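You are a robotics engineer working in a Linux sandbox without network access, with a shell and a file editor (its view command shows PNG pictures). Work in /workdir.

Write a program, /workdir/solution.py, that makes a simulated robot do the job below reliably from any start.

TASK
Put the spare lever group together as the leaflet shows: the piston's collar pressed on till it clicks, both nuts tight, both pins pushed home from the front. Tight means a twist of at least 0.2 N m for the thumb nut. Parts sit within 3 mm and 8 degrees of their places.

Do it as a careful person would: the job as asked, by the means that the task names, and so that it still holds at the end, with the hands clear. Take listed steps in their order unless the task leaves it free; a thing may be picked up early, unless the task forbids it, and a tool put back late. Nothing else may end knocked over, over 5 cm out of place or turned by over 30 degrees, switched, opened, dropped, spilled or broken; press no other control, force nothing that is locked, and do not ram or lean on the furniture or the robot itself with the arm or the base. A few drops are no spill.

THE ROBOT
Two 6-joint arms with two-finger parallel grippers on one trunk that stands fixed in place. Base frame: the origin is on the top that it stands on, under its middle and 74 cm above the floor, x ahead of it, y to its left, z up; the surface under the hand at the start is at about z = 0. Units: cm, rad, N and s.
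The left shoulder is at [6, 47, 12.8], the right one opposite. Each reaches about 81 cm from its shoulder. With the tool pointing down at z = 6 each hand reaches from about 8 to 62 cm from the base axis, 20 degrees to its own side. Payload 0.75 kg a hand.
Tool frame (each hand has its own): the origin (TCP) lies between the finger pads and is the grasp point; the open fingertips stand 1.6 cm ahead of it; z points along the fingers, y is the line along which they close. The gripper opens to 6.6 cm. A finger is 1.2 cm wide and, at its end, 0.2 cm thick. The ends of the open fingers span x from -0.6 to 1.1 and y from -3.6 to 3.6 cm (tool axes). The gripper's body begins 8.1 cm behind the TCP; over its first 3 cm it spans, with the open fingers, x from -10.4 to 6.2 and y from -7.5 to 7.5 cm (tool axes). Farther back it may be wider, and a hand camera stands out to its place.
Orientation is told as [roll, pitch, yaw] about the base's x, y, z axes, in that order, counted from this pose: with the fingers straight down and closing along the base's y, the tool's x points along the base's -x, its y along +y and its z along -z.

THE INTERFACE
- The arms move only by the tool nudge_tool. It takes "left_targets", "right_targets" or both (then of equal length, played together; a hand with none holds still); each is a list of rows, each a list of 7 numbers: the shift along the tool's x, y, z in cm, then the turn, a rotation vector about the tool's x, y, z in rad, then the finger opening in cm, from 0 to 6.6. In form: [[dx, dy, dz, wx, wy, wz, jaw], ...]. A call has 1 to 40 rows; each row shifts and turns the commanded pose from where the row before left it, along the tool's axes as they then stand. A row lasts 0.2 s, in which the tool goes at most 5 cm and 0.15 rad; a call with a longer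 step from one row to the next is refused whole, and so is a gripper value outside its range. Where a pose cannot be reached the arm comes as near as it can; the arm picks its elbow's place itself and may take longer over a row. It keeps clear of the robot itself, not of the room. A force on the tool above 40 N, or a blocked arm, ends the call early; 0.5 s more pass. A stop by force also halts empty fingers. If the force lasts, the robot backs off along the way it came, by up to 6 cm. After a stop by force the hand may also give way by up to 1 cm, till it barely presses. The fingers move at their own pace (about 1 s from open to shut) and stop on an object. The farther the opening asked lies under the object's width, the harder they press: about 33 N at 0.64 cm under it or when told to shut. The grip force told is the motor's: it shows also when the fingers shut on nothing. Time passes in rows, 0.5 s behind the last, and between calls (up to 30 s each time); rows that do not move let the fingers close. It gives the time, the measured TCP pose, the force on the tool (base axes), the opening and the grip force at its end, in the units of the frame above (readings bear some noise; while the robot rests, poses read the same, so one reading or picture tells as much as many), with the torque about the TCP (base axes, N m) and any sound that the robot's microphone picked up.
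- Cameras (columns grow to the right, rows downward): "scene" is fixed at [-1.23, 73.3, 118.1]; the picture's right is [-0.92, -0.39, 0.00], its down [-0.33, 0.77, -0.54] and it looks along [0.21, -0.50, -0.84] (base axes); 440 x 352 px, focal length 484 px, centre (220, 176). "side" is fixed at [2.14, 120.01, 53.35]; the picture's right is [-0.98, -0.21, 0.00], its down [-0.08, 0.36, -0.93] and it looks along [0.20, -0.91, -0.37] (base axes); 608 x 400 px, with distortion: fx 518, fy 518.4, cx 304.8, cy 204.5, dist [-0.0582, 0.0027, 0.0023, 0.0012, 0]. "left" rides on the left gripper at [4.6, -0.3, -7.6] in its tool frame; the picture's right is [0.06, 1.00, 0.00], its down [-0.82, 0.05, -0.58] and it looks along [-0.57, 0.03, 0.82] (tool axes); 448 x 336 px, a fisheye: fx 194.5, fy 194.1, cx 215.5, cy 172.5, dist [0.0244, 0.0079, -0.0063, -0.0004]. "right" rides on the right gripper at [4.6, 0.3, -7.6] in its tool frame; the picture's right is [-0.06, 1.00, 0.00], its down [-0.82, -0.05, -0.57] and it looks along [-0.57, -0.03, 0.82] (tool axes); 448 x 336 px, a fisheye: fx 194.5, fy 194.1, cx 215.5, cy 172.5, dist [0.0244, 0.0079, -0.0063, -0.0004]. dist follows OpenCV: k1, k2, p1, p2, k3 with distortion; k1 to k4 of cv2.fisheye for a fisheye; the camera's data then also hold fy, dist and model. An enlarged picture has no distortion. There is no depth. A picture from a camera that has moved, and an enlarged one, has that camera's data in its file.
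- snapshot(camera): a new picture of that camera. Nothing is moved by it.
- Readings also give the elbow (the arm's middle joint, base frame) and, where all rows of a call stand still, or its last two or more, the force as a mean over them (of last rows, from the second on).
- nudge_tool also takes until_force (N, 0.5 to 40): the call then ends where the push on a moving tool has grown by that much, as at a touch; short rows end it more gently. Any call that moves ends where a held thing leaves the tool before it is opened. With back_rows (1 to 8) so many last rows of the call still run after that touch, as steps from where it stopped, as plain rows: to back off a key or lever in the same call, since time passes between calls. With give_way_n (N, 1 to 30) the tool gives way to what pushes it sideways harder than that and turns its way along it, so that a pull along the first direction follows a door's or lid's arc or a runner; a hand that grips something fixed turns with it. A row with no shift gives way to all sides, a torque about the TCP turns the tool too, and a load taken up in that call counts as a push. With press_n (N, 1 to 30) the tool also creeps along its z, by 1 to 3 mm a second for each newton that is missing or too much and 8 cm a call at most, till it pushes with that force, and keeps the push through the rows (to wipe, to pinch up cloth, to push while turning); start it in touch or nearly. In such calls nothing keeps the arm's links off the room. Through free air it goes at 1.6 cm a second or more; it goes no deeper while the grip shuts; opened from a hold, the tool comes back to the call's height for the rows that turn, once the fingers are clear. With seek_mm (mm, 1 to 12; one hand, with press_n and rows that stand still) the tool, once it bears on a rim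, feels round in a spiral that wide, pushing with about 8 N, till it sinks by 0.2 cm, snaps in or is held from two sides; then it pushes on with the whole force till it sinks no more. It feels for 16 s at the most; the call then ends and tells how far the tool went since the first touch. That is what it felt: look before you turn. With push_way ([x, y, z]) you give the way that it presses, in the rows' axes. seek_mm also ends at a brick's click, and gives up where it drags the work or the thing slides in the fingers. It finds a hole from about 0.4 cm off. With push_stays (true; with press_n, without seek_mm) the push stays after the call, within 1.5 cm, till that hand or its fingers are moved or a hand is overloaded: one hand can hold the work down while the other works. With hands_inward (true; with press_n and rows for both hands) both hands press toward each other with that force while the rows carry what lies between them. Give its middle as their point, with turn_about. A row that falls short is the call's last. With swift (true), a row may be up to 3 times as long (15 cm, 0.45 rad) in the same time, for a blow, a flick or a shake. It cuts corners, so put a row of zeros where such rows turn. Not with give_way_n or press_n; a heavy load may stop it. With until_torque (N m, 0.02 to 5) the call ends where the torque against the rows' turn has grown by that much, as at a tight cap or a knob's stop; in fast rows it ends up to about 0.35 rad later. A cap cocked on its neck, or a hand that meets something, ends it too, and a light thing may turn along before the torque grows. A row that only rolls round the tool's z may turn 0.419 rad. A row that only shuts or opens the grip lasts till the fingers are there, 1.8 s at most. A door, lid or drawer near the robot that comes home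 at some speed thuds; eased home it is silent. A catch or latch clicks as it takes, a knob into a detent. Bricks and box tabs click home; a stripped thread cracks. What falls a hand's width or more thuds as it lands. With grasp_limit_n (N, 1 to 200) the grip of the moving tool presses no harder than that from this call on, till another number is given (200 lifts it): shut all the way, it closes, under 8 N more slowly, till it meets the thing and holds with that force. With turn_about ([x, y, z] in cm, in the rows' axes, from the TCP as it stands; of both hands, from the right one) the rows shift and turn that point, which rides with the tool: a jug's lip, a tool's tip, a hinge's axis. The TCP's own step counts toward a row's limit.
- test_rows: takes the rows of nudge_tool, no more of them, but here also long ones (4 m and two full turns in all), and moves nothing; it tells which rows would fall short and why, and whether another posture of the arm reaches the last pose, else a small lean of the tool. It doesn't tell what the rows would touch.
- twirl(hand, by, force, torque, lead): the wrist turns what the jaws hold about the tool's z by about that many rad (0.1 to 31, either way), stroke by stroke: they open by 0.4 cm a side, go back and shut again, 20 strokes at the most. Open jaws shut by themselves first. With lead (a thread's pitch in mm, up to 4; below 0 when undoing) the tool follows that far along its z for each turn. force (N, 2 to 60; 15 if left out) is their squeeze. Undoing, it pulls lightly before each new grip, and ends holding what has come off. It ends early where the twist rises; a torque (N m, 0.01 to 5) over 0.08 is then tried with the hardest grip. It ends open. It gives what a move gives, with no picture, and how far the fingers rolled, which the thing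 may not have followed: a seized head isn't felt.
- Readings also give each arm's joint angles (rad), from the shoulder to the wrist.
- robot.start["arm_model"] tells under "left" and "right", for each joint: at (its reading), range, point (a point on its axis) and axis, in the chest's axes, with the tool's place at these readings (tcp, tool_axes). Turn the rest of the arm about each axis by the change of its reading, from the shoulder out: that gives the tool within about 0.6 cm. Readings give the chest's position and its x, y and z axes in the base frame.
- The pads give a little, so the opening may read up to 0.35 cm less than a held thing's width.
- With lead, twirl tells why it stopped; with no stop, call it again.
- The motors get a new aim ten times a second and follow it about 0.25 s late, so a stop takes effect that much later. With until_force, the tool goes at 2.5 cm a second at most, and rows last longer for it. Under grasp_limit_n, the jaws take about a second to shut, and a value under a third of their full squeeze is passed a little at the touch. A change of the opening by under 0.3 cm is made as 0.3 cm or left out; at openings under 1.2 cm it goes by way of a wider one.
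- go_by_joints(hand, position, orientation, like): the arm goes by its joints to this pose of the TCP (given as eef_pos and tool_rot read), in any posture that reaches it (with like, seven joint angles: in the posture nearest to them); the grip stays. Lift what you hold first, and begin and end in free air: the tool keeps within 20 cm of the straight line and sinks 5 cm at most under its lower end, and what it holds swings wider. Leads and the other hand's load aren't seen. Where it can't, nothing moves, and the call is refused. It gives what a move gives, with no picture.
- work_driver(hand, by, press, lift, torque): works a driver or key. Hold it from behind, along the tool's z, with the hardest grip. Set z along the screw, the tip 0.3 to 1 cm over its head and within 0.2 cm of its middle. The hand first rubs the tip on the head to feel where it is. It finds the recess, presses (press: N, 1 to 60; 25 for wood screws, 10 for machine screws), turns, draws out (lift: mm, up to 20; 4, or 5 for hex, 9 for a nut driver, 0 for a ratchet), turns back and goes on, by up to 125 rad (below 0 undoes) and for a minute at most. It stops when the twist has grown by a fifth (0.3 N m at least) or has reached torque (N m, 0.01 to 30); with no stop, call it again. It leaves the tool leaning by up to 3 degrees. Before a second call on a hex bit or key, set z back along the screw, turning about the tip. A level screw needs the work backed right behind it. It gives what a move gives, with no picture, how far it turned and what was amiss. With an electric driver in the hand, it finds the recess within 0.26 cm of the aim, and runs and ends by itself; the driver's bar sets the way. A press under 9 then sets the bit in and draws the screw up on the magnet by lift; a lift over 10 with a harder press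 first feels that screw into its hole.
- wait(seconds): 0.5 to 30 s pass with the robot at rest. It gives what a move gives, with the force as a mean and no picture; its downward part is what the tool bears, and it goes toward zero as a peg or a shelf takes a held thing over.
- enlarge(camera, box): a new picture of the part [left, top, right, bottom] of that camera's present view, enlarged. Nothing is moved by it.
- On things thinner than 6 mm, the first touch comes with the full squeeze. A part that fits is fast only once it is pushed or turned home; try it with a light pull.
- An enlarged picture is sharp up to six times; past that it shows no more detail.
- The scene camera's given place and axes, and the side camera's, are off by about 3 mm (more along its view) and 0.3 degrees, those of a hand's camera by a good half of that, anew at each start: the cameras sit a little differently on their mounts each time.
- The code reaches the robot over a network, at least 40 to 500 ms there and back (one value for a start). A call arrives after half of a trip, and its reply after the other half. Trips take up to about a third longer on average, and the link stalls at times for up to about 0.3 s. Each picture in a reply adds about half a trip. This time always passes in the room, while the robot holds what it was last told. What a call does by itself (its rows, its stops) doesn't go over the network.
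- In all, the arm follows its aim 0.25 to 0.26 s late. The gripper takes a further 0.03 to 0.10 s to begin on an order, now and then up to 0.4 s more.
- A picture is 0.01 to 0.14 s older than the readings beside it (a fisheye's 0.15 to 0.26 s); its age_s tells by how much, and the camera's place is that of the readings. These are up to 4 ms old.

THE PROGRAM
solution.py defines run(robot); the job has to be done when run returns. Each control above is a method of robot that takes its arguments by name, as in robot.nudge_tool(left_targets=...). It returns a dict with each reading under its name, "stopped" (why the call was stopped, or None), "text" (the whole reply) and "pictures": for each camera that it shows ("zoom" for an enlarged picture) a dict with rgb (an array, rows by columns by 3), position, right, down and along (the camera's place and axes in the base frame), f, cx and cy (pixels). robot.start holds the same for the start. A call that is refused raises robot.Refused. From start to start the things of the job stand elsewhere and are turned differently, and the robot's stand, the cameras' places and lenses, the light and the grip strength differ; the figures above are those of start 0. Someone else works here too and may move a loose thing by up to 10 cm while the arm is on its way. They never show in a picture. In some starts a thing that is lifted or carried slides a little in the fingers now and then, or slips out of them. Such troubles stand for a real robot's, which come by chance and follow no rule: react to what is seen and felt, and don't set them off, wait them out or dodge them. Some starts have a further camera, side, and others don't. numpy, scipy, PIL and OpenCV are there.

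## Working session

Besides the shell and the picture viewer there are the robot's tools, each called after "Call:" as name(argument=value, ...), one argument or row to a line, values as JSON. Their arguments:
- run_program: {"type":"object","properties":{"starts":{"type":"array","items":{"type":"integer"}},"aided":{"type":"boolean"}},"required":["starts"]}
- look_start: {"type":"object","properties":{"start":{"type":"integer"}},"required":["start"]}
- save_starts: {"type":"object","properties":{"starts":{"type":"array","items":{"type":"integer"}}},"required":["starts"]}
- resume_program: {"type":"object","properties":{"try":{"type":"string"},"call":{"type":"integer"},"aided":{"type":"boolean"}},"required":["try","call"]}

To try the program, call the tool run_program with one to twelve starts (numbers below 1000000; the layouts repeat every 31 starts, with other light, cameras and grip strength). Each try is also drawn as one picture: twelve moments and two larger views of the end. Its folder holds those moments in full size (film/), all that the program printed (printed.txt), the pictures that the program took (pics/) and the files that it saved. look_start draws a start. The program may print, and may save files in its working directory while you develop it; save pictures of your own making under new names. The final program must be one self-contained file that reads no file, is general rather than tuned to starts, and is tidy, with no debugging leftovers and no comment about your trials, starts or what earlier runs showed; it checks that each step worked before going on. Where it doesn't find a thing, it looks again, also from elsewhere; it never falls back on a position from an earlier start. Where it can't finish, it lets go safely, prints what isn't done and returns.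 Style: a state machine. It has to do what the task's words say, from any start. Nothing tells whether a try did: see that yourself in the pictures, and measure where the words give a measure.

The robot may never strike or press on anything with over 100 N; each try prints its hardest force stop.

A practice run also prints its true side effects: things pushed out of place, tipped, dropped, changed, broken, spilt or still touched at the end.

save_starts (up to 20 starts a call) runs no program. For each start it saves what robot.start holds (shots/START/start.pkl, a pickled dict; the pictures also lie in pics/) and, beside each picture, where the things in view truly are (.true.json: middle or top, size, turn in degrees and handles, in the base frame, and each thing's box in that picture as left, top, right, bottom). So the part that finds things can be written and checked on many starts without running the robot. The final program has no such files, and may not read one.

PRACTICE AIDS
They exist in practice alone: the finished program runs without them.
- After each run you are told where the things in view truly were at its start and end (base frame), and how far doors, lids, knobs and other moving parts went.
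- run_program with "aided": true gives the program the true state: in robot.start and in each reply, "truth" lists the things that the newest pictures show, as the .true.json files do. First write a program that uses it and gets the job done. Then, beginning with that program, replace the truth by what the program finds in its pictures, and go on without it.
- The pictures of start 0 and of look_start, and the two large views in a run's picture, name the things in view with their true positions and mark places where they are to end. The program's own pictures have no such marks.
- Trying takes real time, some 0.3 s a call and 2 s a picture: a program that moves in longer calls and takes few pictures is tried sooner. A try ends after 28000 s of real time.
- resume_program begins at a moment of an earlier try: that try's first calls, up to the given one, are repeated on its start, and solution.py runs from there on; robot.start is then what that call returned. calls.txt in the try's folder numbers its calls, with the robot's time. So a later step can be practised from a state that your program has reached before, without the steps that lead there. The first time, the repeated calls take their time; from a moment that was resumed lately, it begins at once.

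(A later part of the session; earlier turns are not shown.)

```bash
cd /workdir && cat src/j_hands.py src/k_fit.py
```

```text
# ---------------------------------------------------------------- taking, carrying and setting down

SOFT_GRIP_N = 4.0
LOAD_SAG = (0, 0.3, 0.25, 0, 0.15, 0)
HEAD_TOP = np.array([(x, y, z) for x, z in ((-5.6, 15.8), (3.5, 9.1), (-3.5, 9.1)) for y in (-1, 1)] + [
    (0, y, z) for y in (-5.8, 5.8) for z in (9.1, 11.5)])
LEADS = {PIN: (0, 0, 2.5), LEVER: (POST_X / 2, 0, -0.8)}  # the point of a part that goes in first


class Hands(Finder):
    """The cell with the skills that all parts need."""

    def rooms(self, thing):
        return {arm: self.room(arm, [thing], alone=True) for arm in self.arms}

    def look(self, arm, things, points=None, least=0.36):
        """Measure things in one picture from the hand; gives a fit or None for each."""
        if points is None:
            points = np.vstack([carry(t.world(), HEAD_TOP) if t.kind is HEAD else t.points() for t in things])
        picture = self.picture(arm.camera, points, 190 if things[0].kind is NUT else 90)
        return [self.measure(picture, arm.camera, thing, least) for thing in things]

    def sight(self, arm, thing):
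        """Measure a thing that is about to be handled; if it is not near where it was, it is lost."""
        for across, least in ((0.1, 0.36), (1.0, 0.5)):
            self.belief.loosen(thing, spread(across, 0, 0, 0.1 * across * bool(thing.kind.symmetry)))
            if self.look(arm, [thing], least=least)[0]:
                return
        thing.found = False
        raise Trouble(f"the {thing.kind.name} is not where it was")

    def look_at_load(self, arm, guides=(), points=None):
        """See how the part lies in the fingers now; the first of the `guides` has to be seen too."""
        self.belief.loosen(arm.held, np.diag([0.06, 0.01, 0.06, 0.004, 0.015, 0.004]) ** 2)
        fits = self.look(arm, [arm.held, *guides], points)
        if fits[0] is None:
            self.belief.loosen(arm.held, np.diag([0.4, 0.03, 0.4, 0.02, 0.15, 0.03]) ** 2)
            if self.look(arm, [arm.held])[0] is None:
                raise Trouble(f"the {arm.held.kind.name} is not seen in the hand")
        if guides and fits[1] is None:
            self.sight(arm, guides[0])

    def approach(self, arm, goal):
        """Travel to a posture just above the parts, with the other arm out of the way."""
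        self.park(self.other(arm))
        self.travel(arm, goal, self.check_table)

    def take(self, thing, move):
        """Come down on a part, looking at it twice, grip it and lift it into free air."""
        arm, grip, kind, berth = move.arm, move.grip, thing.kind, thing.berth
        room = self.room(arm, [thing], alone=True)

        def tool():
            return thing.world() @ move.take.turn @ grip.pose

        def back():
            return way_off(kind, thing.world(), grip, berth)

        self.set_jaw(arm, wide_for(grip))
        self.approach(arm, (way_out(arm, tool(), back(), arm.jaw, room, rise=4.0) or move.take.way)[-1])
        if thing.holder:
            self.sight(arm, thing.holder)
        self.sight(arm, thing)
        if kind is PISTON and not berth:
            self.sight_tongue(arm.camera, thing)
        self.settle(arm, shift(*back()) @ tool(), tolerance=0.3, slack=0.5, tries=2, speed=1.2)
        self.sight(arm, thing)
        self.settle(arm, shift(*back()) @ tool(), way=-unit(back()), tolerance=0.12, slack=0.4)
        arm.lane = unit(back())
        if self.ease(arm, tool(), 0.9) > 0.35:
            raise Trouble(f"the fingers met something beside the {kind.name}")
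        self.settle(arm, tool(), tolerance=0.16, slack=0.17, tries=2)
        out = back()
        self.play(arm, arm.rows_to_rest())
        self.set_jaw(arm, 0.0, grasp_limit_n=SOFT_GRIP_N if kind is SEAL else 200)
        if not -0.6 < arm.width - grip.width < 0.3:
            raise Trouble(f"the grip on the {kind.name} is {arm.width:.2f} cm wide")
        pose = inv(arm.world()) @ thing.world() @ move.take.turn
        pose[1, 3] = inv(grip.pose)[1, 3]
        thing.put(pose, np.diag([0.12, 0.04, 0.12, 0.015, 0.04, 0.02]) ** 2, arm)
        arm.held, arm.grip_width = thing, max(arm.width, grip.width)
        arm.doubt_aim(LOAD_SAG)
        if kind is PIN and berth:
            self.draw_out(arm, berth)
            out = arm.lane = UP
        way = way_out(arm, arm.world(), out, arm.width, room, self.load_of(arm))
        if way is None:
            raise Trouble(f"no way to lift the {kind.name}")
        self.drive(arm, way[1:], 0.8)
        self.look_at_load(arm)

    def draw_out(self, arm, berth):
        """Pull the held pin from its hole till the tip is seen to be clear, since a light holder may follow it."""
        pin, way = arm.held, berth.way()
        for _ in range(4):
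            left = berth.back + 0.3 - (pin.world() - berth.world())[:3, 3] @ way
            if left < 0.3:
                return
            self.ease(arm, shift(*way * left - UP * 0.04) @ arm.world(), 0.7)
            self.belief.loosen(berth.holder.holder or berth.holder, spread(0.5, 0, 0, 0.03))
            self.look_at_load(arm, [berth.holder], np.vstack([pin.points(), carry(berth.world(), CUBE * 2.5)]))
        raise Trouble("the pin does not come out")

    def bring(self, arm, place, guides=()):
        """Carry the held part to the start of its way in, and through each gate; gives the turn that it has there."""
        thing, kind = arm.held, arm.held.kind
        stand = stand_to_leave(arm, kind, place, Grip(inv(thing.pose), arm.width, 0), self.room(arm, alone=True), 30.0)
        if stand is None:
            raise Trouble(f"the {kind.name} cannot be brought to its place in this grip")

        def tool(distance):
            return place.world(distance) @ stand.turn @ inv(thing.pose)

        def lead():
            return carry(thing.pose, LEADS.get(kind, (0, 0, 0)))

        def passes(gate):
            self.look_at_load(arm, guides)
            self.settle(arm, tool(gate + 0.35), lead(), -place.way())
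            if self.ease(arm, tool(max(gate - 0.65, place.drop)), 1.2, lead()) < 0.3:
                return True
            self.step(arm, tool(gate + 0.5), lead(), place.way(), 0.1, 0.4, True)
            self.belief.loosen(thing, np.diag([0.1, 0.01, 0.1, 0.01, 0.04, 0.01]) ** 2)
            self.doubt_place(place)
            return False

        self.approach(arm, stand.way[-1])
        self.doubt_place(place)
        self.look_at_load(arm, guides)
        self.settle(arm, tool(place.back), lead(), -place.way(), tolerance=0.25, slack=0.3, tries=2, speed=1.0)
        arm.lane = place.way()
        for gate in place.gates:
            if self.miss(arm, tool(gate + 0.5), lead(), -place.way())[1] > 0.6:
                self.ease(arm, tool(gate + 0.5), 1.0, lead())
            if not any(passes(gate) for _ in range(5)):
                raise Trouble(f"the {kind.name} does not go in")
        if self.miss(arm, tool(place.drop), lead(), -place.way())[1] > 0.12:
            self.ease(arm, tool(place.drop), 0.8, lead())
        return stand.turn

    def doubt_place(self, place):
        """What a place stands on may have slid a little."""
        base = place.holder
        while base and base.holder:
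            base = base.holder
        if base:
            self.belief.loosen(base, spread(0.1, 0, 0, 0.008))

    def let_go(self, arm, place, turn):
        """Open the fingers a little, and draw the hand back into free air."""
        thing = arm.held
        self.play(arm, arm.rows_to_rest())
        self.set_jaw(arm, arm.grip_width + 0.8, rows=3, grasp_limit_n=200)
        arm.held = None
        arm.doubt_aim(LOAD_SAG)
        if place.holder:
            thing.put(place.pose @ turn, spread(0.05, 0.05, 0.005, 0.02), place.holder, place)
        else:
            thing.put(place.pose @ turn, spread(0.3, 0.02, 0.003, 0.05))
        self.withdraw(arm, [thing])

    def withdraw(self, arm, near):
        """Back off the way the hand came till it is past the things that it is `near`, then go up into free air."""
        load, axis, room = self.load_of(arm), arm.lane, self.room(arm, near)
        ends = (carry(arm.world(), np.vstack([load, PINCH])) @ axis).min()
        past = max([0.5] + [(t.points() @ axis).max() - ends + 0.6 for t in near])
        past = past if axis[2] > 0.9 else min(past, 3.3)
        for distance in (past, 0.6 * past, 0.3 * past, 0.3):
            way = way_out(arm, arm.world(), axis * distance, arm.width, room, load, rise=2.0)
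            if way:
                arm.lane = UP
                return self.drive(arm, way[1:], 1.0)
        raise Trouble(f"no way out for the {arm.name} hand")

    def retreat(self, arm):
        """Get the hand into free air from wherever it was stopped."""
        if not arm.held and arm.jaw < JAW_MAX:
            self.set_jaw(arm, arm.width + 0.8, rows=3, grasp_limit_n=200)
        if clearance(arm, arm.q, arm.width, self.room(arm), self.load_of(arm)) > FREE_AIR - 0.5 and lowest(arm, arm.q, NO_LOAD) > 8:
            return
        hand = carry(arm.world(), np.vstack([self.load_of(arm), finger_points(arm.width)]))
        near = [t for t in self.things if t.placed_once and t is not arm.held
                and Room(t.solids(), table=False).distance(hand).min() < 0.6]
        try:
            self.withdraw(arm, near)
        except Trouble:
            self.play(arm, [[*map(float, arm.world()[2, :3]), 0.0, 0.0, 0.0]] * 6)
            arm.forget_aim()
            arm.lane = UP

    def check_load(self, arm):
        """If the fingers have shut, the part that they held is lost, somewhere below them."""
        thing = arm.held
        if thing and self.attempt(arm, [STILL] * 3) == "" and arm.width < arm.grip_width - (1.5 if thing.kind is SEAL else 0.5):
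            arm.held, M = None, thing.world()
            rest = LYING.get(thing.kind, np.eye(4))
            thing.put(flat(M[0, 3], M[1, 3], 0, yaw_of(M @ inv(rest))) @ rest, spread(1.0, 0.05, 0.03, 0.1))
            thing.found = False
# ---------------------------------------------------------------- pressing, screwing and pinning

NUT_SEAT_Z, NUT_GRIP_Z, NUT_JAW = 10.6, 11.4, 3.25
NUT_SINK = 0.125 / (2 * math.pi)  # cm for each rad
TIGHT_TWIST, FULL_TWIST, ROLL_FRICTION = 0.2, 0.34, 0.04  # N m


def roll_rows(angle, most):
    count = int(math.ceil(abs(angle) / most))
    return [[0.0] * 5 + [angle / count]] * count


class Strokes:
    """How an arm stands on a nut at the start of each stroke, and how far it can roll from there."""

    def __init__(self, nut, arm, q, span):
        self.nut, self.arm, self.span = nut, arm, span
        self.axes = nut.holder.world()[:3, :3].T @ arm.pose_at(q)[:3, :3]

    def tool(self, height=0.0):
        x, y, z = self.nut.pose[:3, 3]
        ends = np.array([x, y, max(NUT_GRIP_Z, z + 0.45) + height])
        return self.nut.holder.world() @ frame(self.axes, ends - self.axes @ ON_ROLL_AXIS)


class Fitter(Hands):
    """The skills that make the parts fast."""

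    def stand_over(self, thing, grips, height, jaw, near):
        """Bring the best-placed empty hand over a seated part; gives the arm, and its pose at a height over the grip."""
        seat, options = thing.berth, []
        for arm, grip in itertools.product(self.arms, grips):
            room = self.room(arm, near, alone=True)
            stand = best_stand(arm, seat.world(), thing.kind, grip, UP * height, grip.width + 0.1, room, False)
            if stand:
                options.append((stand.cost + grip.cost, arm, grip, stand))
        if not options:
            raise Trouble(f"no way for a hand to the {thing.kind.name}")
        _, arm, grip, stand = min(options, key=lambda o: o[0])

        def tool(above):
            return seat.world(above) @ stand.turn @ grip.pose

        self.set_jaw(arm, jaw, rows=3)
        self.approach(arm, stand.way[-1])
        self.sight(arm, seat.holder)
        self.settle(arm, tool(height), tolerance=0.2, slack=0.4, tries=3)
        return arm, tool

    def push_on(self, arm, way, most, limit):
        """Aim up to `most` cm beyond what the hand meets, till a snap is heard or the force is `limit`; tells how far it went."""
        self.snapped, beyond, start = False, 0.0, carry(arm.world(), PINCH)
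        while beyond < most and norm(arm.force) < limit and not self.snapped:
            step = 0.4 if 0.5 < beyond and norm(arm.force) < limit - 10 else 0.25
            went = self.shove(arm, way, step)
            if went is None:
                return float((carry(arm.world(), PINCH) - start) @ way)
            beyond = max(0.0, beyond + step - went)
            if (carry(arm.world(), PINCH) - start) @ way > 3.0:
                break
        went = float((carry(arm.world(), PINCH) - start) @ way)
        self.shove(arm, way, -beyond)
        return went

    def press_collar(self, collar, piston):
        """Press on the collar's boss with the fingertips on both sides of the rod, till it clicks."""
        grips = [pinch((0, 0, 1.6), 1.8, lean, cost=(lean / 10) ** 2) for lean in (0, 5, -5, 10, -10, 15, -15)]
        arm, tool = self.stand_over(collar, grips, 8.5, 3.4, [collar, piston])
        self.ease(arm, tool(5.2), 1.5)
        self.set_jaw(arm, 1.85, rows=4)
        self.look(arm, [piston.holder, piston])
        self.settle(arm, tool(5.0))
        self.ease(arm, tool(0.5), 0.7)
        self.push_on(arm, -UP, 4.5, 37.0)
        clicked = self.snapped
        self.ease(arm, tool(3.0), 1.5)
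        self.set_jaw(arm, 3.4, rows=3)
        self.withdraw(arm, [piston])
        if not clicked:
            raise Trouble("the collar has not clicked")

    def press_cover(self, cover, piston):
        """Press the cover down on both sides of the rod; tells how far above its seat it is felt to lie."""
        grips = [pinch((0, 0, 1.0), 5.4, lean, cost=(lean / 20) ** 2) for lean in (0, 8, -8, 16, -16, 24, -24, 32, -32)]
        arm, tool = self.stand_over(cover, grips, 3.0, 5.4, [cover])
        self.look(arm, [cover.holder, piston])
        self.ease(arm, tool(0.0), 0.7)
        self.push_on(arm, -UP, 1.0, 30.0)
        height = self.miss(arm, tool(0.0), PINCH, -UP)[1]
        self.withdraw(arm, [cover, piston])
        return arm, height

    def square_piston(self, piston):
        """Pinch the flat end of the rod, which turns it into line with the post's."""
        grips = [pinch((0, 0, 11.45), 2.4, lean, cost=(lean / 30) ** 2) for lean in (0, 10, -10, 20, -20, 30, -30, -40)]
        arm, tool = self.stand_over(piston, grips, 2.2, 2.4, [piston])
        self.look(arm, [piston.holder, piston])
        self.settle(arm, tool(2.0), tolerance=0.1)
        self.ease(arm, tool(0.0), 1.0)
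        self.settle(arm, tool(0.0), tolerance=0.1, tries=3)
        self.play(arm, arm.rows_to_rest())
        self.set_jaw(arm, 0.0, grasp_limit_n=12.0)
        width = arm.width
        self.set_jaw(arm, 2.4, rows=3, grasp_limit_n=200)
        piston.put(piston.berth.pose, spread(0.04, 0.05, 0.004, 0.02), piston.holder, piston.berth)
        self.withdraw(arm, [piston])
        if not 0.3 < width < 1.0:
            raise Trouble(f"the end of the piston rod is felt {width:.2f} cm wide")

    def turning_stand(self, arm, nut):
        """The arm's posture at the start of a stroke on a nut, and the roll that there is room for; or None."""
        spot = carry(nut.holder.world(), (*nut.pose[:2, 3], NUT_GRIP_Z))
        room = self.room(arm, [nut], alone=True)
        tool = frame(rot_z(math.atan2(*(spot - arm.shoulder)[1::-1])) @ DOWNWARD, spot + UP * PINCH[2])
        q = leaned_into_reach(arm, shift(z=1.8) @ tool, spot + UP * 1.8)
        q = None if q is None else arm.reach(shift(z=-1.8) @ arm.pose_at(q))
        if q is None:
            return None
        rolls = np.arange(-2.7, 2.71, 0.05)
        free = [elbow_room(arm, np.r_[q[:5], roll], NUT_JAW, room) > 0.3 for roll in rolls]
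        runs = [list(run) for fine, run in itertools.groupby(range(len(rolls)), free.__getitem__) if fine]
        if not runs:
            return None
        run = max(runs, key=lambda r: len(r) - 3 * abs(rolls[r].mean()))
        return np.r_[q[:5], rolls[run[0]]], min(rolls[run[-1]] - rolls[run[0]], 2.0)

    def start_nut(self, arm, place, turn):
        """Press the held nut onto its stud till it is seen to sit on the thread."""
        nut, head = arm.held, place.holder

        def tool(distance):
            return place.world(distance) @ turn @ inv(nut.pose)

        for _ in range(5):
            self.look_at_load(arm, [head])
            self.settle(arm, tool(0.7), nut.pose[:3, 3], tolerance=0.06)
            self.ease(arm, tool(0.0), 0.8, nut.pose[:3, 3])
            for _ in range(2):
                self.shove(arm, -UP, 0.4)
            self.play(arm, arm.rows_to_rest())
            self.belief.loosen(nut, np.diag([0.1, 0.01, 0.1, 0.004, 0.04, 0.004]) ** 2)
            self.look_at_load(arm, [head])
            off = gap(place.world(), nut.world())[:3]
            if norm(off[:2]) < 0.2 and off[2] < 0.17:
                return
            self.step(arm, tool(0.9), nut.pose[:3, 3], UP, 0.1, 0.4, True)
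        raise Trouble("the thumb nut does not start on its stud")

    def grasp_nut(self, nut):
        """Put the open fingers round a nut on its stud, at the start of a stroke."""
        stands = [(arm, *stand) for arm in self.arms for stand in [self.turning_stand(arm, nut)] if stand]
        if not stands:
            raise Trouble("no room to turn the thumb nut")
        strokes = Strokes(nut, *max(stands, key=lambda s: s[2] + 4 * tilt_of(s[0].pose_at(s[1]))))
        arm = strokes.arm
        way = way_out(arm, strokes.tool(), UP * 1.8, NUT_JAW, self.room(arm, [nut], alone=True))
        if way is None:
            raise Trouble("no way for a hand to the thumb nut")
        self.set_jaw(arm, NUT_JAW, rows=2)
        self.approach(arm, way[-1])
        self.watch_nut(strokes)
        self.settle(arm, strokes.tool(1.8), ON_ROLL_AXIS, tolerance=0.12, slack=0.4)
        if self.ease(arm, strokes.tool(), 0.9, ON_ROLL_AXIS) > 0.4:
            raise Trouble("the fingers met something beside the thumb nut")
        return strokes

    def watch_nut(self, strokes):
        nut = strokes.nut
        self.belief.loosen(nut.holder, spread(0.1, 0, 0, 0.01))
        self.belief.loosen(nut, spread(0, 0.15, 0, 0))
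        for thing, fit in zip((nut.holder, nut), self.look(strokes.arm, [nut.holder, nut])):
            if fit is None:
                self.sight(strokes.arm, thing)

    def centre_on_nut(self, strokes):
        self.settle(strokes.arm, strokes.tool(), ON_ROLL_AXIS, tolerance=0.14, slack=0.25, tries=3)

    def run_down(self, strokes):
        """Turn a nut with a light grip, which cannot drag the head, till it is about to meet the cover."""
        arm, nut, span = strokes.arm, strokes.nut, strokes.span
        shut = [row + [0.0] for row in [STILL, *roll_rows(span, 0.4), STILL]]
        stalls = 0
        while nut.pose[2, 3] > NUT_SEAT_Z + 0.13 and stalls < 3:
            before = nut.pose[2, 3]
            count = int(np.clip((before - NUT_SEAT_Z - 0.08) / NUT_SINK / span, 1, 7 / span))
            for _ in range(count):
                self.centre_on_nut(strokes)
                self.play(arm, arm.rows_to_rest() + shut + [STILL] * 2 + roll_rows(-span, 0.4) + [STILL],
                          grasp_limit_n=6.0 + 5 * stalls)
            self.watch_nut(strokes)
            stalls += before - nut.pose[2, 3] < 0.3 * count * span * NUT_SINK

    def tighten(self, strokes):
        """Turn a nut with the hardest grip till it bears, then pull it up; gives the twist that it took."""
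        arm = strokes.arm

        def grip():
            self.centre_on_nut(strokes)
            self.play(arm, arm.rows_to_rest() + [STILL + [0.0]], grasp_limit_n=200)
            arm.jaw = 0.0
            return arm.q[5]

        def release(roll):
            arm.aim[5] = arm.reading[5]
            self.set_jaw(arm, NUT_JAW, rows=3)
            self.drive(arm, [np.r_[arm.q[:5], roll]], 2.0)

        for _ in range(int(20 / strokes.span)):
            roll = grip()
            bears = self.attempt(arm, roll_rows(strokes.span, 0.06), until_torque=0.18)
            release(roll)
            if bears:
                roll, twists = grip(), [0.0]
                while len(twists) < 7 and sum(twists[-2:]) / 2 < FULL_TWIST:
                    self.play(arm, roll_rows(0.1, 0.05) + [STILL] * 2)
                    twists.append(-float(arm.moment @ arm.world()[:3, 2]))
                release(roll)
                twist = max(np.convolve(twists, (0.5, 0.5), "valid")) - ROLL_FRICTION
                if twist > TIGHT_TWIST:
                    return twist
            self.watch_nut(strokes)
        raise Trouble("the thumb nut does not come tight")
```

```bash
cd /workdir && cat src/l_job.py dev/x7.py dev/build.py dev/lg.sh
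```

```text
# ---------------------------------------------------------------- the job

TRIES_A_STEP = 7
SEATED_WITHIN = 0.22, math.radians(6)


class Step:
    """A step of the leaflet: a part to bring to its place, or an `action` on a part that is there."""

    def __init__(self, text, thing, place=None, guides=(), action=None):
        self.text, self.thing, self.place, self.guides, self.action = text, thing, place, list(guides), action
        self.done, self.troubles = False, 0


class Job:
    """The state machine: each state does its work and gives the next state."""

    def __init__(self, robot):
        self.cell = cell = Fitter(robot)
        head, board, liner, piston = (cell.add(kind) for kind in (HEAD, BOARD, LINER, PISTON))
        low_seal, high_seal, collar, spacer, *nuts = (cell.add(kind) for kind in (SEAL, SEAL, COLLAR, SPACER, NUT, NUT))
        cover, lever, *pins = stocked = [cell.add(kind) for kind, _ in ON_BOARD]
        for thing, (kind, pose) in zip(stocked, ON_BOARD):
            berth = Place(board, pose, 2.9, axis=FRONT) if kind is PIN else None
            thing.put(pose, spread(0.06, 0.03, 0.006, 0.008), board, berth)
        self.piston, on_rod = piston, [head, piston]

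        def seat(text, thing, guides, z, *way_in):
            return Step(text, thing, Place(head, shift(z=z), *way_in), guides)

        self.steps = [
            seat("put the liner in", liner, [head], 3.2, 6.5, 1.15, [5.92]),
            seat("put the piston in", piston, [head], 3.0, 7.2, 0.05, [6.6]),
            seat("put the first seal on", low_seal, on_rod, 3.8, 12.6, 5.75, [12.0, 5.8]),
            seat("put the spacer ring on", spacer, on_rod, 4.6, 11.8, 4.9, [11.2, 5.0]),
            seat("put the second seal on", high_seal, on_rod, 5.4, 11.0, 4.15, [10.4, 4.2]),
            seat("put the collar on", collar, on_rod, 6.2, 10.2, 4.4, [9.6, 7.8]),
            Step("press the collar till it clicks", collar, action=partial(cell.press_collar, collar, piston)),
            seat("put the cover on", cover, on_rod, 9.6, 6.8, 1.85, [6.2, 1.92])]
        for nut, y in zip(nuts, (STUD_Y, -STUD_Y)):
            self.steps += [Step("start a thumb nut", nut, Place(head, shift(0, y, 11.3), 1.2, 0.7), [head]),
                           Step("run a thumb nut down", nut, action=partial(self.turn_nut, nut, cell.run_down))]
        self.steps += [Step("tighten a thumb nut", nut, action=partial(self.turn_nut, nut, cell.tighten))
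                       for nut in reversed(nuts)]
        self.steps += [Step("turn the piston rod into line", piston, action=partial(cell.square_piston, piston)),
                       Step("put the lever on", lever, Place(head, shift(0.05, 0, PIVOT_Z), 2.6, 0.05, [1.8]), on_rod)]
        self.steps += [Step("push a pin home", pin, Place(lever, shift(x, -0.84, 0) @ ALONG_Y, 3.2, 0.0, [2.5], FRONT), [lever])
                       for pin, x in zip(pins, (POST_X, 0.0))]
        self.step, self.move, self.state = self.steps[0], None, self.survey

    def run(self):
        while self.state:
            try:
                self.state = self.state()
            except (Trouble, self.cell.robot.Refused) as trouble:
                print(f"Trouble while trying to {self.step.text}: {trouble}")
                self.step.troubles += 1
                self.state = None if self.state == self.finish else self.recover
        undone = [step.text for step in self.steps if not step.done]
        print("Not done: " + "; ".join(undone) if undone else "The lever group is put together.")

    def survey(self):
        self.cell.survey()
        return self.choose

    def choose(self):
        cell = self.cell
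        for step in self.steps:
            step.done &= step.thing.berth is not None
        self.step = step = next((step for step in self.steps if not step.done), None)
        if step is None or step.troubles >= TRIES_A_STEP:
            self.step = step or self.steps[-1]
            return self.finish
        if cell.missing():
            return self.search
        if step.action:
            return self.fasten
        if step.thing.berth is step.place:
            return self.check
        return self.fit if isinstance(step.thing.holder, Arm) else self.fetch

    def search(self):
        self.cell.search()
        if self.cell.missing():
            raise Trouble("not found: " + ", ".join(thing.kind.name for thing in self.cell.missing()))
        return self.choose

    def fetch(self):
        cell, thing = self.cell, self.step.thing
        self.move = first_move(thing, self.step.place, cell.rooms(thing))
        if self.move is None:
            raise Trouble(f"no grip for the {thing.kind.name}")
        cell.take(thing, self.move)
        return self.fit

    def fit(self):
        cell, step, arm, place = self.cell, self.step, self.move.arm, self.move.place
        home = place is step.place
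        turn = cell.bring(arm, place, step.guides if home else [])
        if home and step.thing.kind is NUT:
            cell.start_nut(arm, place, turn)
        if home and step.thing.kind is PIN:
            cell.push_on(arm, -place.way(), 0.5, 35.0)
        cell.let_go(arm, place, turn)
        if not home:
            cell.sight(arm, step.thing)
        return self.check if home else self.choose

    def check(self):
        """See or feel that the part is in its place; if it is not, it is taken again from where it is."""
        cell, step, arm = self.cell, self.step, self.move.arm
        thing, kind = step.thing, step.thing.kind
        if kind is COVER:
            arm, height = cell.press_cover(thing, self.piston)
            step.done = abs(height) < 0.35
            if not step.done:
                thing.put(shift(z=height) @ thing.pose, spread(0.2, 0.3, 0.08, 0.06), thing.holder, thing.berth)
                cell.look(arm, [thing])
        elif kind in (SEAL, SPACER, COLLAR):
            step.done = True
        else:
            seat = thing.pose
            cell.belief.loosen(thing, spread(0.15 if kind in (PIN, LEVER) else 0.0, 0.3, 0.02, 0.02))
            if not cell.look(arm, [*step.guides[:1], thing])[-1]:
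                cell.sight(arm, thing)
            off = gap(seat, thing.pose)
            step.done = norm(off[:3]) < SEATED_WITHIN[0] + 0.1 * (kind is NUT) and norm(off[3:5]) < SEATED_WITHIN[1]
        if not step.done:
            return self.take_again()
        return self.choose

    def take_again(self):
        print(f"The {self.step.thing.kind.name} is not in its place; taking it again.")
        self.step.troubles += 1
        return self.fetch

    def fasten(self):
        self.step.action()
        self.step.done = True
        return self.choose

    def turn_nut(self, nut, how):
        strokes = self.cell.grasp_nut(nut)
        how(strokes)
        self.cell.withdraw(strokes.arm, [nut])

    def recover(self):
        """Get both hands into free air; a part that keeps giving trouble is set down and gripped anew."""
        cell = self.cell
        if self.step.troubles > TRIES_A_STEP + 2:
            return self.finish
        for arm in cell.arms:
            cell.check_load(arm)
            cell.retreat(arm)
            if arm.held and self.step.troubles % 2 == 0:
                self.set_down(arm)
        return self.survey if cell.clutter is Unsurveyed else self.choose

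    def set_down(self, arm):
        cell, thing = self.cell, arm.held
        room, grip = cell.room(arm, alone=True), Grip(inv(thing.pose), arm.width, 0)
        for limit, spot in itertools.product((2.0, 30.0), free_spots(thing.kind, room, thing.middle()[:2])[::7]):
            if stand_to_leave(arm, thing.kind, spot, grip, room, limit):
                cell.let_go(arm, spot, cell.bring(arm, spot))
                return cell.sight(arm, thing)
        raise Trouble(f"no place to set the {thing.kind.name} down")

    def finish(self):
        for arm in self.cell.arms:
            if arm.held:
                self.set_down(arm)
            self.cell.park(arm)


def run(robot):
    Job(robot).run()
_print=print
def print(*a):
    say('PRINT',*a); _print(f'[{G.n}]',' '.join(map(str,a)).replace('Trouble while trying to','T:')[:130])
def state_traced(name):
    f=getattr(Job,name)
    @functools.wraps(f)
    def g(self):
        if name=='choose' and DEV.get('ck',1):
            k=sum(s.done for s in self.steps)
            if k!=getattr(G,'k',-1) and not self.cell.missing():
                G.k=k; self.state=self.choose; checkpoint(self,f'{k:02d}')
                if k>=DEV.get('stop',99): return None
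        if name!='choose': say('STATE',name,'|',self.step.text,f'| real {time.time()-G.t0:.0f} cpu {time.process_time():.0f}')
        try: r=f(self)
        except Trouble: say(''.join(traceback.format_exc().splitlines(True)[-12:])); raise
        if name=='fetch': say('PLAN',self.move.arm.name,f'cost {self.move.cost:.2f} grip {self.move.grip.cost:.2f}','home' if self.move.place is self.step.place else 'RELAY')
        return r
    setattr(Job,name,g)
for n in ('survey','choose','search','fetch','fit','check','fasten','recover','finish'): state_traced(n)
TRIES_A_STEP=DEV.get('tries',TRIES_A_STEP)
def run(robot):
    tap=Tap(robot)
    try:
        if DEV.get('from_'):
            job=restore(DEV['from_'],tap); job.cell.robot=tap; G.last=robot.start; G.k=sum(s.done for s in job.steps)
        else: job=Job(tap)
        job.run()
    except Exception:
        say(traceback.format_exc()); _print(traceback.format_exc()[-600:])
    finish()
"""python3 dev/build.py [experiment.py] [KEY=value ...]: builds solution.py; with no arguments the clean one."""
import sys,glob
src=''.join(open(f).read().rstrip('\n')+'\n\n\n' for f in sorted(glob.glob('/workdir/src/*.py'))).rstrip('\n')+'\n'
args=sys.argv[1:]
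if args:
    opts={a.split('=')[0]:eval(a.split('=',1)[1]) for a in args if '=' in a}
    src+='\nDEV = '+repr(opts)+'\n'+open('/workdir/dev/harness.py').read()
    for a in args:
        if a.endswith('.py'): src+='\n'+open('/workdir/dev/'+a).read()
open('/workdir/solution.py','w').write(src)
compile(src,'solution.py','exec'); print(len(src.splitlines()),'lines')
#!/bin/bash
# lg.sh run from to [width]: the log between two call numbers, without tracebacks
awk -v a=$2 -v b=$3 '$1 ~ /^[0-9]+$/ && $1>=a && $1<=b' /workdir/runs/$1/log.txt | grep -v 'File "\|Traceback' | sed 's/ band \[.*//; s/ cpu [0-9.]*$//; s/  */ /g; s/\[ /[/g; s/ \]/]/g' | cut -c1-${4:-190}
```

```bash
cd /workdir && cat dev/harness.py && dev/lg.sh 044_start12 340 400 200
```

```text
import pickle, time, os, sys, traceback, functools, builtins
from PIL import Image
np.set_printoptions(suppress=True,linewidth=200,precision=2)
class G: n=0; log=None; truth={}; t=0; depth=0; cpu=0; pics=0; t0=time.time(); last=None; calls=[]
def say(*a):
    if G.log is None: G.log=open('log.txt','w')
    builtins.print(f'{G.n:4d} {G.t:6.1f}',' '*G.depth,*a,file=G.log,flush=True)
NAMES={'spare group head':HEAD,'parts board':BOARD,'cylinder liner':LINER,'piston':PISTON,'piston seal':SEAL,'spacer ring':SPACER,'piston collar':COLLAR,'cylinder cover':COVER,'thumb nut':NUT,'hand lever':LEVER,'cross pin':PIN}
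CENTRE={HEAD:(4,0,7.9),BOARD:(0,0,2.41),LINER:(0,0,3.2),PISTON:(0,0,6.4),SEAL:(0,0,.4),SPACER:(0,0,.4),COLLAR:(0,0,.8),COVER:(0,0,.5),NUT:(0,0,.8),LEVER:(5.42,0,0),PIN:(0,0,.45)}
def all_truths(robot):
    import glob,json
    T=truth_list(robot.start); c=[t['centre'] for t in T if t['name']=='spare group head']
    for i in range(31):
        S=list({(t['name'],tuple(t['centre'])):t for f in glob.glob(f'/workdir/shots/{i}/pics/*.true.json') for t in json.load(open(f))['things']}.values())
        if c and any(t['centre']==c[0] for t in S): return S
    return T
def truth_list(r):
    t=r.get('truth')
    if isinstance(t,dict): t=t.get('things',[])
    return t or []
def true_pose(t):
    k=NAMES[t['name']]; M=flat(*t['centre'],math.radians(t['yaw']))
    if k is PIN: M=M@ALONG_Y
    return M@shift(*-np.array(CENTRE[k]))
def versus(thing):
    c=carry(thing.world(),CENTRE[thing.kind]); ts=[t for t in truth_list(G.last or {}) if NAMES.get(t['name']) is thing.kind]
    if not ts: return ''
    t=min(ts,key=lambda t:norm(c-t['centre']))
    return f"err {c-t['centre']} tilt {math.degrees(tilt_of(thing.world())):.1f}/{t['tilt']} yaw {math.degrees(yaw_of(thing.world())):.1f}/{t['yaw']}"
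class Tap:
    def __init__(s,robot): s.r=robot; s.start=robot.start; s.Refused=robot.Refused
    def __getattr__(s,name):
        f=getattr(s.r,name)
        def call(**k):
            r=f(**k); G.n+=1; G.t=r.get('t',G.t)
            if truth_list(r): G.last=r
            G.calls.append((G.n,name,k,{a:b for a,b in r.items() if a not in('pictures','text')}))
            if name in('enlarge','snapshot'): return r
            h=k.get('hand') or ('left' if 'left_targets' in k else 'right')
            rows=k.get(h+'_targets',[]); o={a:b for a,b in k.items() if 'targets' not in a}
            extra=[l for l in r['text'].splitlines() if not l.startswith(('t:','left','right','chest','truth'))]
            if h+'_eef_pos' in r: say('.',name[:5],h[0],len(rows),o or '','pos',np.array(r[h+'_eef_pos']),'F',np.array(r[h+'_wrist_force']),'M',np.array(r[h+'_moment']),'w',r[h+'_width'],r[h+'_finger_force'],str(extra)[:400] if extra else '',[(t['centre'][2],t['tilt']) for t in truth_list(r) if t['name'] in DEV.get('watch',())] or '')
            else: say('.',name,r['text'][:400])
            if name not in ('nudge_tool','wait'): say('   ',{a:b for a,b in r.items() if not a.startswith(('left','right','chest','truth','text','pictures'))})
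            return r
        return call
    def __reduce__(s): return (str,('robot',))
def draw(pic,body,pose,blockers,im=None,col=(0,255,255)):
    im=pic.rgb.copy() if im is None else im
    p,t,_=edge_samples(pic,body,pose,blockers,5,1500)
    if len(p):
        uv,n,_=project_edges(pic,pose,p,t); sure=match_edges(pic,uv,n,1.0)[2]
        for (u,v),k in zip(uv,sure): cv2.circle(im,(int(round(u*16)),int(round(v*16))),10,col if k>0.4 else (255,0,255),-1,cv2.LINE_AA,4)
    return im
def short(a):
    if isinstance(a,(Arm,Camera,Kind)): return a.name
    if isinstance(a,View): return a.camera.name
    if isinstance(a,Thing): return a.kind.name
    if isinstance(a,(float,np.floating)): return f'{a:.2f}'
    if isinstance(a,(int,str,bool)): return str(a)
    return '_'
def traced(cls,*names):
    for name in names:
        if not hasattr(cls,name): continue
        def make(f,name):
            @functools.wraps(f)
            def g(self,*a,**k):
                say(name+'('+','.join(map(short,a))+')'); G.depth+=1
                try: r=f(self,*a,**k)
                finally: G.depth-=1
                if isinstance(r,(float,bool,str)): say(' ->',short(r))
                return r
            return g
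        setattr(cls,name,make(getattr(cls,name),name))
_locate=locate
def locate(*a,**k):
    G.fit=_locate(*a,**k); return G.fit
_measure=Cell.measure
def measure(self,pic,cam,thing,*a,**k):
    t0=time.process_time(); before=thing.world(); rel=self.belief.expect(cam,thing,thing.kind.radius); bl=self.blockers(cam,thing); G.fit=None
    fit=_measure(self,pic,cam,thing,*a,**k); f=fit or G.fit; sd=np.sqrt(np.diag(rel[1]))
    if f:
        off=gap(rel[0],f.pose)
        say('  see',thing.kind.name,'OK' if fit else 'REJECTED',f'score {f.score:.2f} n {f.count} chi {off@np.linalg.solve(rel[1],off):.1f} off',off[:3],np.degrees(off[3:]).round(1),f'sd {sd[:3].max():.2f}',versus(thing),f'cpu {time.process_time()-t0:.1f}')
    else: say('  see',thing.kind.name,'NONE')
    if DEV.get('draw',1):
        pic.over=draw(pic,thing.body(),f.pose if f else rel[0],bl,getattr(pic,'over',None),(0,255,255) if fit else (255,255,0))
        Image.fromarray(pic.over).save(f'v{G.n:04d}.jpg',quality=88)
    return fit
Cell.measure=measure
_settle=Cell.settle
def settle(self,arm,goal,point=PINCH,way=-UP,*a,**k):
    r=_settle(self,arm,goal,point,way,*a,**k); m=self.miss(arm,goal,point,way)
    say(f'  settled across {m[0]:.2f} along {m[1]:.2f} turn {math.degrees(m[2]):.1f} band',np.degrees(arm.band)); return r
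Cell.settle=settle
traced(Cell,'travel','ease')
traced(Hands,'take','bring','let_go','park','withdraw')
def checkpoint(obj,name):
    import types; m=sys.modules.setdefault(__name__,types.ModuleType(__name__)); m.__dict__.update(globals())
    pickle.dump((G.n,obj),open(f'ck_{name}.pkl','wb')); say('CHECKPOINT',name,G.n)
Kind.__reduce__=lambda k:(kind_named,(k.name,))
def kind_named(name): return next(k for k in NAMES.values() if k.name==name)
class Loader(pickle.Unpickler):
    def find_class(s,m,n): return globals()[n] if n in globals() and not m.startswith(('numpy','builtins')) else super().find_class(m,n)
def restore(path,tap):
    G.n,obj=Loader(open(path,'rb')).load(); return obj
def addat(cell,k,pose,cov,holder=None):
    t=cell.add(k); t.put(pose,cov,holder); return t
def aided_things(cell,truths):
    out={}
    for t in truths:
        k=NAMES.get(t['name'])
        if k and not any(norm(carry(x.world(),CENTRE[k])-t['centre'])<1 for x in out.get(k,[])):
            cov=spread(0.15,0.02,0.003,0.02 if k.symmetry else 0.001) if k is not PIN else spread(.1,.1,.02,.02)
            out.setdefault(k,[]).append(addat(cell,k,true_pose(t),cov))
    if BOARD not in out: out[BOARD]=[addat(cell,BOARD,out[COVER][0].pose@inv(ON_BOARD[0][1]),spread(.2,.02,.003,.02))]
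    return out
class BoxClutter:
    def __init__(s,truths):
        S=[]
        for t in truths:
            if t['name'] in NAMES: continue
            M=flat(*t['centre'],math.radians(t['yaw'])); x,y,z=np.array(t['size'])/2
            if 'leaflet' in t['name']: S.append(block(-x,x,-y+2,y,-z,z,at=M))
            else: S.append(block(-x,x,-y,y,-z,z,at=M))
        s.room=Room(S,table=False)
    def distance(s,p): return s.room.distance(p,10.)

_mf=Cell.measure_fingers
def measure_fingers(self,arm):
    G.fit=None; _mf(self,arm); f=G.fit
    say('  fingers',arm.name,f and f'score {f.score:.2f}','mount',gap(arm.camera.told,arm.camera.pose)*(1,1,1,57,57,57),'sd',np.sqrt(np.diag(self.belief.cov)[arm.camera.slot])[:3])
    if f and DEV.get('draw',1): Image.fromarray(draw(G.pic,finger_body(arm.width),f.pose,[])).save(f'v{G.n:04d}.jpg',quality=88)
Cell.measure_fingers=measure_fingers
_picture=Cell.picture
def picture(self,*a,**k):
    G.pic=_picture(self,*a,**k); return G.pic
Cell.picture=picture
def finish():
    pickle.dump(G.calls,open('calls.pkl','wb'))
    builtins.print('calls',G.n,'t',G.t,'real',round(time.time()-G.t0),'cpu',round(time.process_time()))

_rate=Finder.rate
def rate(self,view,kind,pose,taken):
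    r=_rate(self,view,kind,pose,taken)
    if view.picture.f[0]>view.camera.lens.f[0]*1.2 or DEV.get('rates'): say('   rate',view.camera.name,kind.name,pose[:2,3],f'{r[0]:.2f} edges {G.fit.score if G.fit else 0:.2f}')
    return r
Finder.rate=rate
traced(Finder,'spot','go_to_station','search','search_with')

traced(Hands,'sight','draw_out','retreat','check_load','approach')
traced(Fitter,'stand_over','push_on','press_collar','press_cover','square_piston','start_nut','grasp_nut','run_down','tighten')
traced(Finder,'still_there','sight_tongue','check_table')
traced(Cell,'shove')
 340 436.4 . nudge l 11 pos [37.85 9.85 9.49] F [-5.7 8. 0.2] M [-0.23 -0.08 0.03] w 1.86 0.6 
 340 436.4 -> -0.05
 340 436.4 -> 0.65
 340 436.4 ease(left,_,1.50)
 341 438.6 . nudge l 8 pos [37.87 9.86 11.05] F [-0.2 0.5 -5.4] M [-0.15 -0.13 0.01] w 1.84 0.7 
 342 440.8 . nudge l 8 pos [37.9 9.86 12.63] F [-0.5 1.6 -5.3] M [-0.11 -0.1 -0.01] w 1.84 0.0 
 342 440.8 -> -0.14
 343 442.1 . nudge l 3 pos [37.93 9.83 12.72] F [-0.6 1.5 -4.] M [-0.14 -0.1 -0.03] w 3.45 0.0 
 343 442.1 withdraw(left,_)
 344 445.3 . nudge l 13 pos [37.97 9.87 21.01] F [-10.2 11.1 -6.6] M [-0.14 -0.08 0.] w 3.45 0.1 
 344 445.3 CHECKPOINT 07 344
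 344 445.3 STATE fetch | put the cover on | real 318
 344 445.3 take(cover,_)
 345 447.5 . nudge r 1 pos [26.47 -46.32 30.04] F [0.3 0.1 -0.3] M [0.01 0. -0.01] w 6.57 0.1 
 345 447.5 approach(right,_)
 345 447.5 park(left)
 345 447.5 travel(left,_)
 346 452.9 . nudge l 24 pos [25.86 47.32 30.13] F [5.6 0.1 4.1] M [0.06 -0.13 0.] w 3.45 0.0 
 347 453.9 . nudge l 2 pos [26.58 47.31 29.58] F [-5.2 0.4 -5.1] M [-0.04 0.19 -0.04] w 3.45 0.0 
 347 453.9 travel(right,_,_)
 348 458.9 . nudge r 22 pos [26.47 -13.65 17.76] F [0. 0.6 2.7] M [-0.18 0.06 -0.18] w 6.57 0.0 
 348 458.9 check_table(right)
 350 461.1 . nudge r 7 pos [26.41 -13.5 8.7] F [1.1 1.6 3.9] M [-0.19 -0.02 -0.17] w 6.57 0.1 
 350 461.1 sight(right,parts board)
 351 461.1 see parts board OK score 0.77 n 326 chi 0.8 off [0.06 0.07 -0.01] [-0. 0.2 0.] sd 0.19 err [-0.28 -0.14 0.01] tilt 0.2/0 yaw -90.6/-91.0
 351 461.1 sight(right,cover)
 352 461.1 see cover OK score 0.87 n 468 chi 1.3 off [-0.02 0.05 -0.05] [-0.1 -0. 0.] sd 0.13 err [-0.34 -0.2 0.03] tilt 0.2/0 yaw -90.7/-91.0
 353 463.9 . nudge r 7 pos [26.36 -13.77 4.54] F [-1. 1.5 4.] M [-0.18 -0.04 -0.19] w 6.57 0.1 
 353 463.9 settled across 0.08 along 0.12 turn 0.3
 353 463.9 sight(right,cover)
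 354 463.9 see cover OK score 0.73 n 507 chi 0.1 off [0.01 -0.01 -0.02] [-0. -0. 0.] sd 0.11 err [-0.36 -0.2 0.03] tilt 0.2/0 yaw -90.7/-91.0
 354 463.9 settled across 0.05 along 0.15 turn 0.4
 354 463.9 ease(right,_,0.90)
 355 465.4 . nudge r 3 pos [26.39 -13.77 3.91] F [-1.1 2.2 2.9] M [-0.16 -0.06 -0.12] w 6.57 0.0 
 356 466.6 . nudge r 3 pos [26.43 -13.93 3.31] F [-1.2 0.2 3.4] M [-0.13 0.02 -0.15] w 6.57 0.1 
 356 466.6 -> 0.02
 356 466.6 settled across 0.10 along 0.02 turn 0.3
 357 467.4 . nudge r 1 pos [26.45 -13.93 3.27] F [-0.6 -3. -0.1] M [0.1 0.04 0.06] w 6.57 0.1 
 358 468.9 . nudge r 1 {'grasp_limit_n': 200} pos [26.45 -13.92 3.28] F [-0.5 -2.8 0.3] M [0.02 -0.03 0.07] w 5.78 33.0 
 359 470.5 . nudge r 5 pos [26.26 -14.26 4.77] F [0. 0. -11.7] M [0.2 0.11 0.2] w 5.78 32.5 
 360 470.5 see cover OK score 0.85 n 500 chi 0.1 off [0.01 -0.03 0.01] [0. 0.1 -0.1] sd 0.14 err [-0.38 -0.2 0.05] tilt 1.2/1 yaw -91.0/-91.0
 360 470.5 PLAN right cost 3.22 grip 2.50 home
 360 470.5 STATE fit | put the cover on | real 332
 360 470.5 bring(right,_,_)
 360 470.5 approach(right,_)
 360 470.5 park(left)
 360 470.5 travel(right,_,_)
 361 476.0 . nudge r 22 pos [33.06 9.4 20.52] F [-4.7 -15.7 -8.] M [-0.22 0.11 -0.18] w 5.78 32.5 
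 361 476.0 check_table(right)
 363 477.5 . nudge r 4 pos [36.43 9.65 19.54] F [-5.9 -15.4 -8.6] M [-0.24 0.13 -0.15] w 5.78 33.0 
 364 477.5 see cover OK score 0.82 n 398 chi 0.0 off [0. -0.01 -0.] [0.1 0. 0.] sd 0.07 err [-0.47 -0.18 -0.02] tilt 1.7/2 yaw -73.8/-74.0
 364 477.5 see group head OK score 0.76 n 206 chi 1.7 off [0.1 0.06 -0.01] [-0.2 -0. -0.1] sd 0.24 err [-0.44 -0.17 -0.] tilt 0.2/0 yaw -74.1/-74.0
 364 477.5 see piston OK score 0.70 n 42 chi 0.2 off [-0. -0. -0.01] [-0. 0. 0.1] sd 0.05 err [-0.43 -0.12 0.02] tilt 0.1/0 yaw -74.5/-75.0
 365 479.4 . nudge r 3 pos [36.27 9.58 18.48] F [1.3 6.5 -0.8] M [-0.16 0.07 -0.13] w 5.78 32.6 
 366 480.4 . nudge r 2 pos [36.29 9.57 18.18] F [-2. -3.7 -3.7] M [0.05 0.08 0.06] w 5.78 33.3 
 366 480.4 settled across 0.11 along 0.07 turn 0.7
 367 480.4 see cover OK score 0.82 n 382 chi 0.0 off [0. -0. 0.] [-0. 0. -0.] sd 0.07 err [-0.46 -0.22 -0.05] tilt 0.8/1 yaw -73.8/-74.0
 367 480.4 see group head OK score 0.78 n 212 chi 11.2 off [-0.1 -0.1 -0.03] [-0.1 -0.3 -0.] sd 0.05 err [-0.48 -0.21 -0.] tilt 0.2/0 yaw -74.3/-74.0
 367 480.4 see piston OK score 0.73 n 31 chi 1.4 off [-0.04 -0. -0.01] [-0. -0. 0.1] sd 0.04 err [-0.46 -0.16 0.02] tilt 0.0/0 yaw -74.6/-75.0
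 368 481.9 . nudge r 2 pos [36.27 9.37 17.47] F [-6.4 -19.7 -8.2] M [0.13 -0.07 0.13] w 5.78 32.8 
 369 482.9 . nudge r 2 pos [36.3 9.43 18.22] F [-4.3 -15.8 -9.5] M [0.18 0.17 0.14] w 5.78 32.7 
 370 483.8 . nudge r 2 pos [36.31 9.54 18.03] F [-5.2 -18.7 -8.2] M [0.11 -0.01 0.07] w 5.78 32.6 
 371 484.8 . nudge r 2 pos [36.52 9.53 16.83] F [7.7 21.3 -1.3] M [-0.25 0.2 -0.16] w 5.78 32.5 
 372 486.0 . nudge r 3 pos [36.34 9.54 16.34] F [9. 29.4 -2.6] M [-0.26 0.09 -0.16] w 5.78 32.6 
 372 486.0 settled across 0.10 along -1.47 turn 1.6
 372 486.0 ease(right,_,1.20,_)
 373 487.3 . nudge r 3 pos [36.27 9.24 14.27] F [-5. -16.9 -7.6] M [0.12 -0.04 0.09] w 5.78 32.8 ['stops so far: 1, the hardest at 40 N', 'stopped in row 3 (right hand): the force on the tool passed i
 373 487.3 PRINT Trouble while trying to put the cover on: the right arm stopped in row 3 (right hand): the force on the tool passed its limit at 40 N (the readings are from after the stop); the comma
 373 487.3 STATE recover | put the cover on | real 344
 373 487.3 check_load(left)
 373 487.3 retreat(left)
 374 488.7 . nudge l 3 {'grasp_limit_n': 200} pos [26.83 47.28 29.76] F [1.4 -1.5 -0.8] M [0.05 0.05 0.02] w 4.24 0.0 ['stops so far: 1, the hardest at 40 N'] 
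 374 488.7 check_load(right)
 375 489.9 . nudge r 3 pos [36.28 9.26 14.29] F [-3.9 -15.6 -7.7] M [0.15 0. 0.12] w 5.78 32.5 ['stops so far: 1, the hardest at 40 N'] 
 375 489.9 retreat(right)
 375 489.9 withdraw(right,_)
 376 491.9 . nudge r 9 pos [36.28 9.41 13.2] F [-2.5 -12.1 -7.4] M [0.21 -0.12 0.3] w 5.78 32.7 ['stops so far: 2, the hardest at 40 N', 'stopped in row 8 (right hand): the force on the tool passed it
 377 493.7 . nudge r 6 pos [36.35 9.25 17.95] F [-3.8 -17.8 -15.6] M [0.28 -0.13 0.09] w 5.78 33.0 ['stops so far: 2, the hardest at 40 N'] 
 377 493.7 STATE fit | put the cover on | real 350
 377 493.7 bring(right,_,_)
 377 493.7 approach(right,_)
 377 493.7 park(left)
 377 493.7 travel(right,_,_)
 377 493.7 check_table(right)
 379 494.9 . nudge r 2 pos [36.16 9.59 12.67] F [-4.6 -16.3 -6.] M [0.03 -0.07 0.35] w 5.79 33.4 ['stops so far: 3, the hardest at 40 N', 'stopped in row 2 (right hand): the force on the tool passed i
 379 494.9 PRINT Trouble while trying to put the cover on: the right arm stopped in row 2 (right hand): the force on the tool passed its limit at 40 N (the readings are from after the stop); the comma
 379 494.9 STATE recover | put the cover on | real 352
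 379 494.9 check_load(left)
 379 494.9 retreat(left)
 380 496.3 . nudge l 3 {'grasp_limit_n': 200} pos [26.84 47.29 29.77] F [-0.5 -1. -0.6] M [0.06 0.02 0.02] w 5.05 0.1 ['stops so far: 3, the hardest at 40 N'] 
 380 496.3 check_load(right)
 381 497.5 . nudge r 3 pos [36.24 9.63 12.47] F [-6.8 -17.5 -5.2] M [0.19 -0.05 0.37] w 5.78 32.7 ['stops so far: 3, the hardest at 40 N'] 
 381 497.5 retreat(right)
 381 497.5 withdraw(right,_)
 382 499.3 . nudge r 6 pos [36.09 9.56 15.68] F [1.3 3.4 -8.9] M [0.06 0.07 0.01] w 5.78 33.0 ['stops so far: 3, the hardest at 40 N'] 
 382 499.3 bring(right,_)
 382 499.3 approach(right,_)
 382 499.3 park(left)
 382 499.3 travel(right,_,_)
 383 500.9 . nudge r 39 pos [36.82 9.87 12.18] F [-1.3 -9.8 0.6] M [0.16 -0.01 0.26] w 5.79 32.7 ['stops so far: 4, the hardest at 40 N', 'stopped in row 4 (right hand): the force on the tool passed i
 383 500.9 PRINT Trouble while trying to put the cover on: the right arm stopped in row 4 (right hand): the force on the tool passed its limit at 40 N (the readings are from after the stop); the comma
 383 500.9 STATE recover | put the cover on | real 359
 383 500.9 check_load(left)
 383 500.9 retreat(left)
 384 502.3 . nudge l 3 {'grasp_limit_n': 200} pos [26.84 47.3 29.78] F [0.3 -1.2 0.3] M [0.02 0.01 0.01] w 5.85 0.1 ['stops so far: 4, the hardest at 40 N'] 
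 384 502.3 check_load(right)
 385 503.5 . nudge r 3 pos [36.72 9.76 11.37] F [-0.2 1. 3.] M [0.05 0.15 -0.08] w 5.78 33.1 ['stops so far: 4, the hardest at 40 N'] 
 385 503.5 retreat(right)
 385 503.5 withdraw(right,_)
 386 504.9 . nudge r 6 pos [36.86 9.72 12.08] F [3.7 -2.2 -14.4] M [0.35 0.06 0.54] w 5.83 32.9 ['stops so far: 4, the hardest at 40 N'] 
 386 504.9 STATE finish | put the cover on | real 363
 386 504.9 park(left)
 386 504.9 bring(right,_)
 386 504.9 approach(right,_)
 386 504.9 park(left)
 386 504.9 travel(right,_,_)
 386 504.9 PRINT Trouble while trying to put the cover on: no free way for the right arm
 386 504.9 PRINT Not done: put the cover on; start a thumb nut; run a thumb nut down; start a thumb nut; run a thumb nut down; tighten a thumb nut; tighten a thumb nut; turn the piston rod into line; 
```

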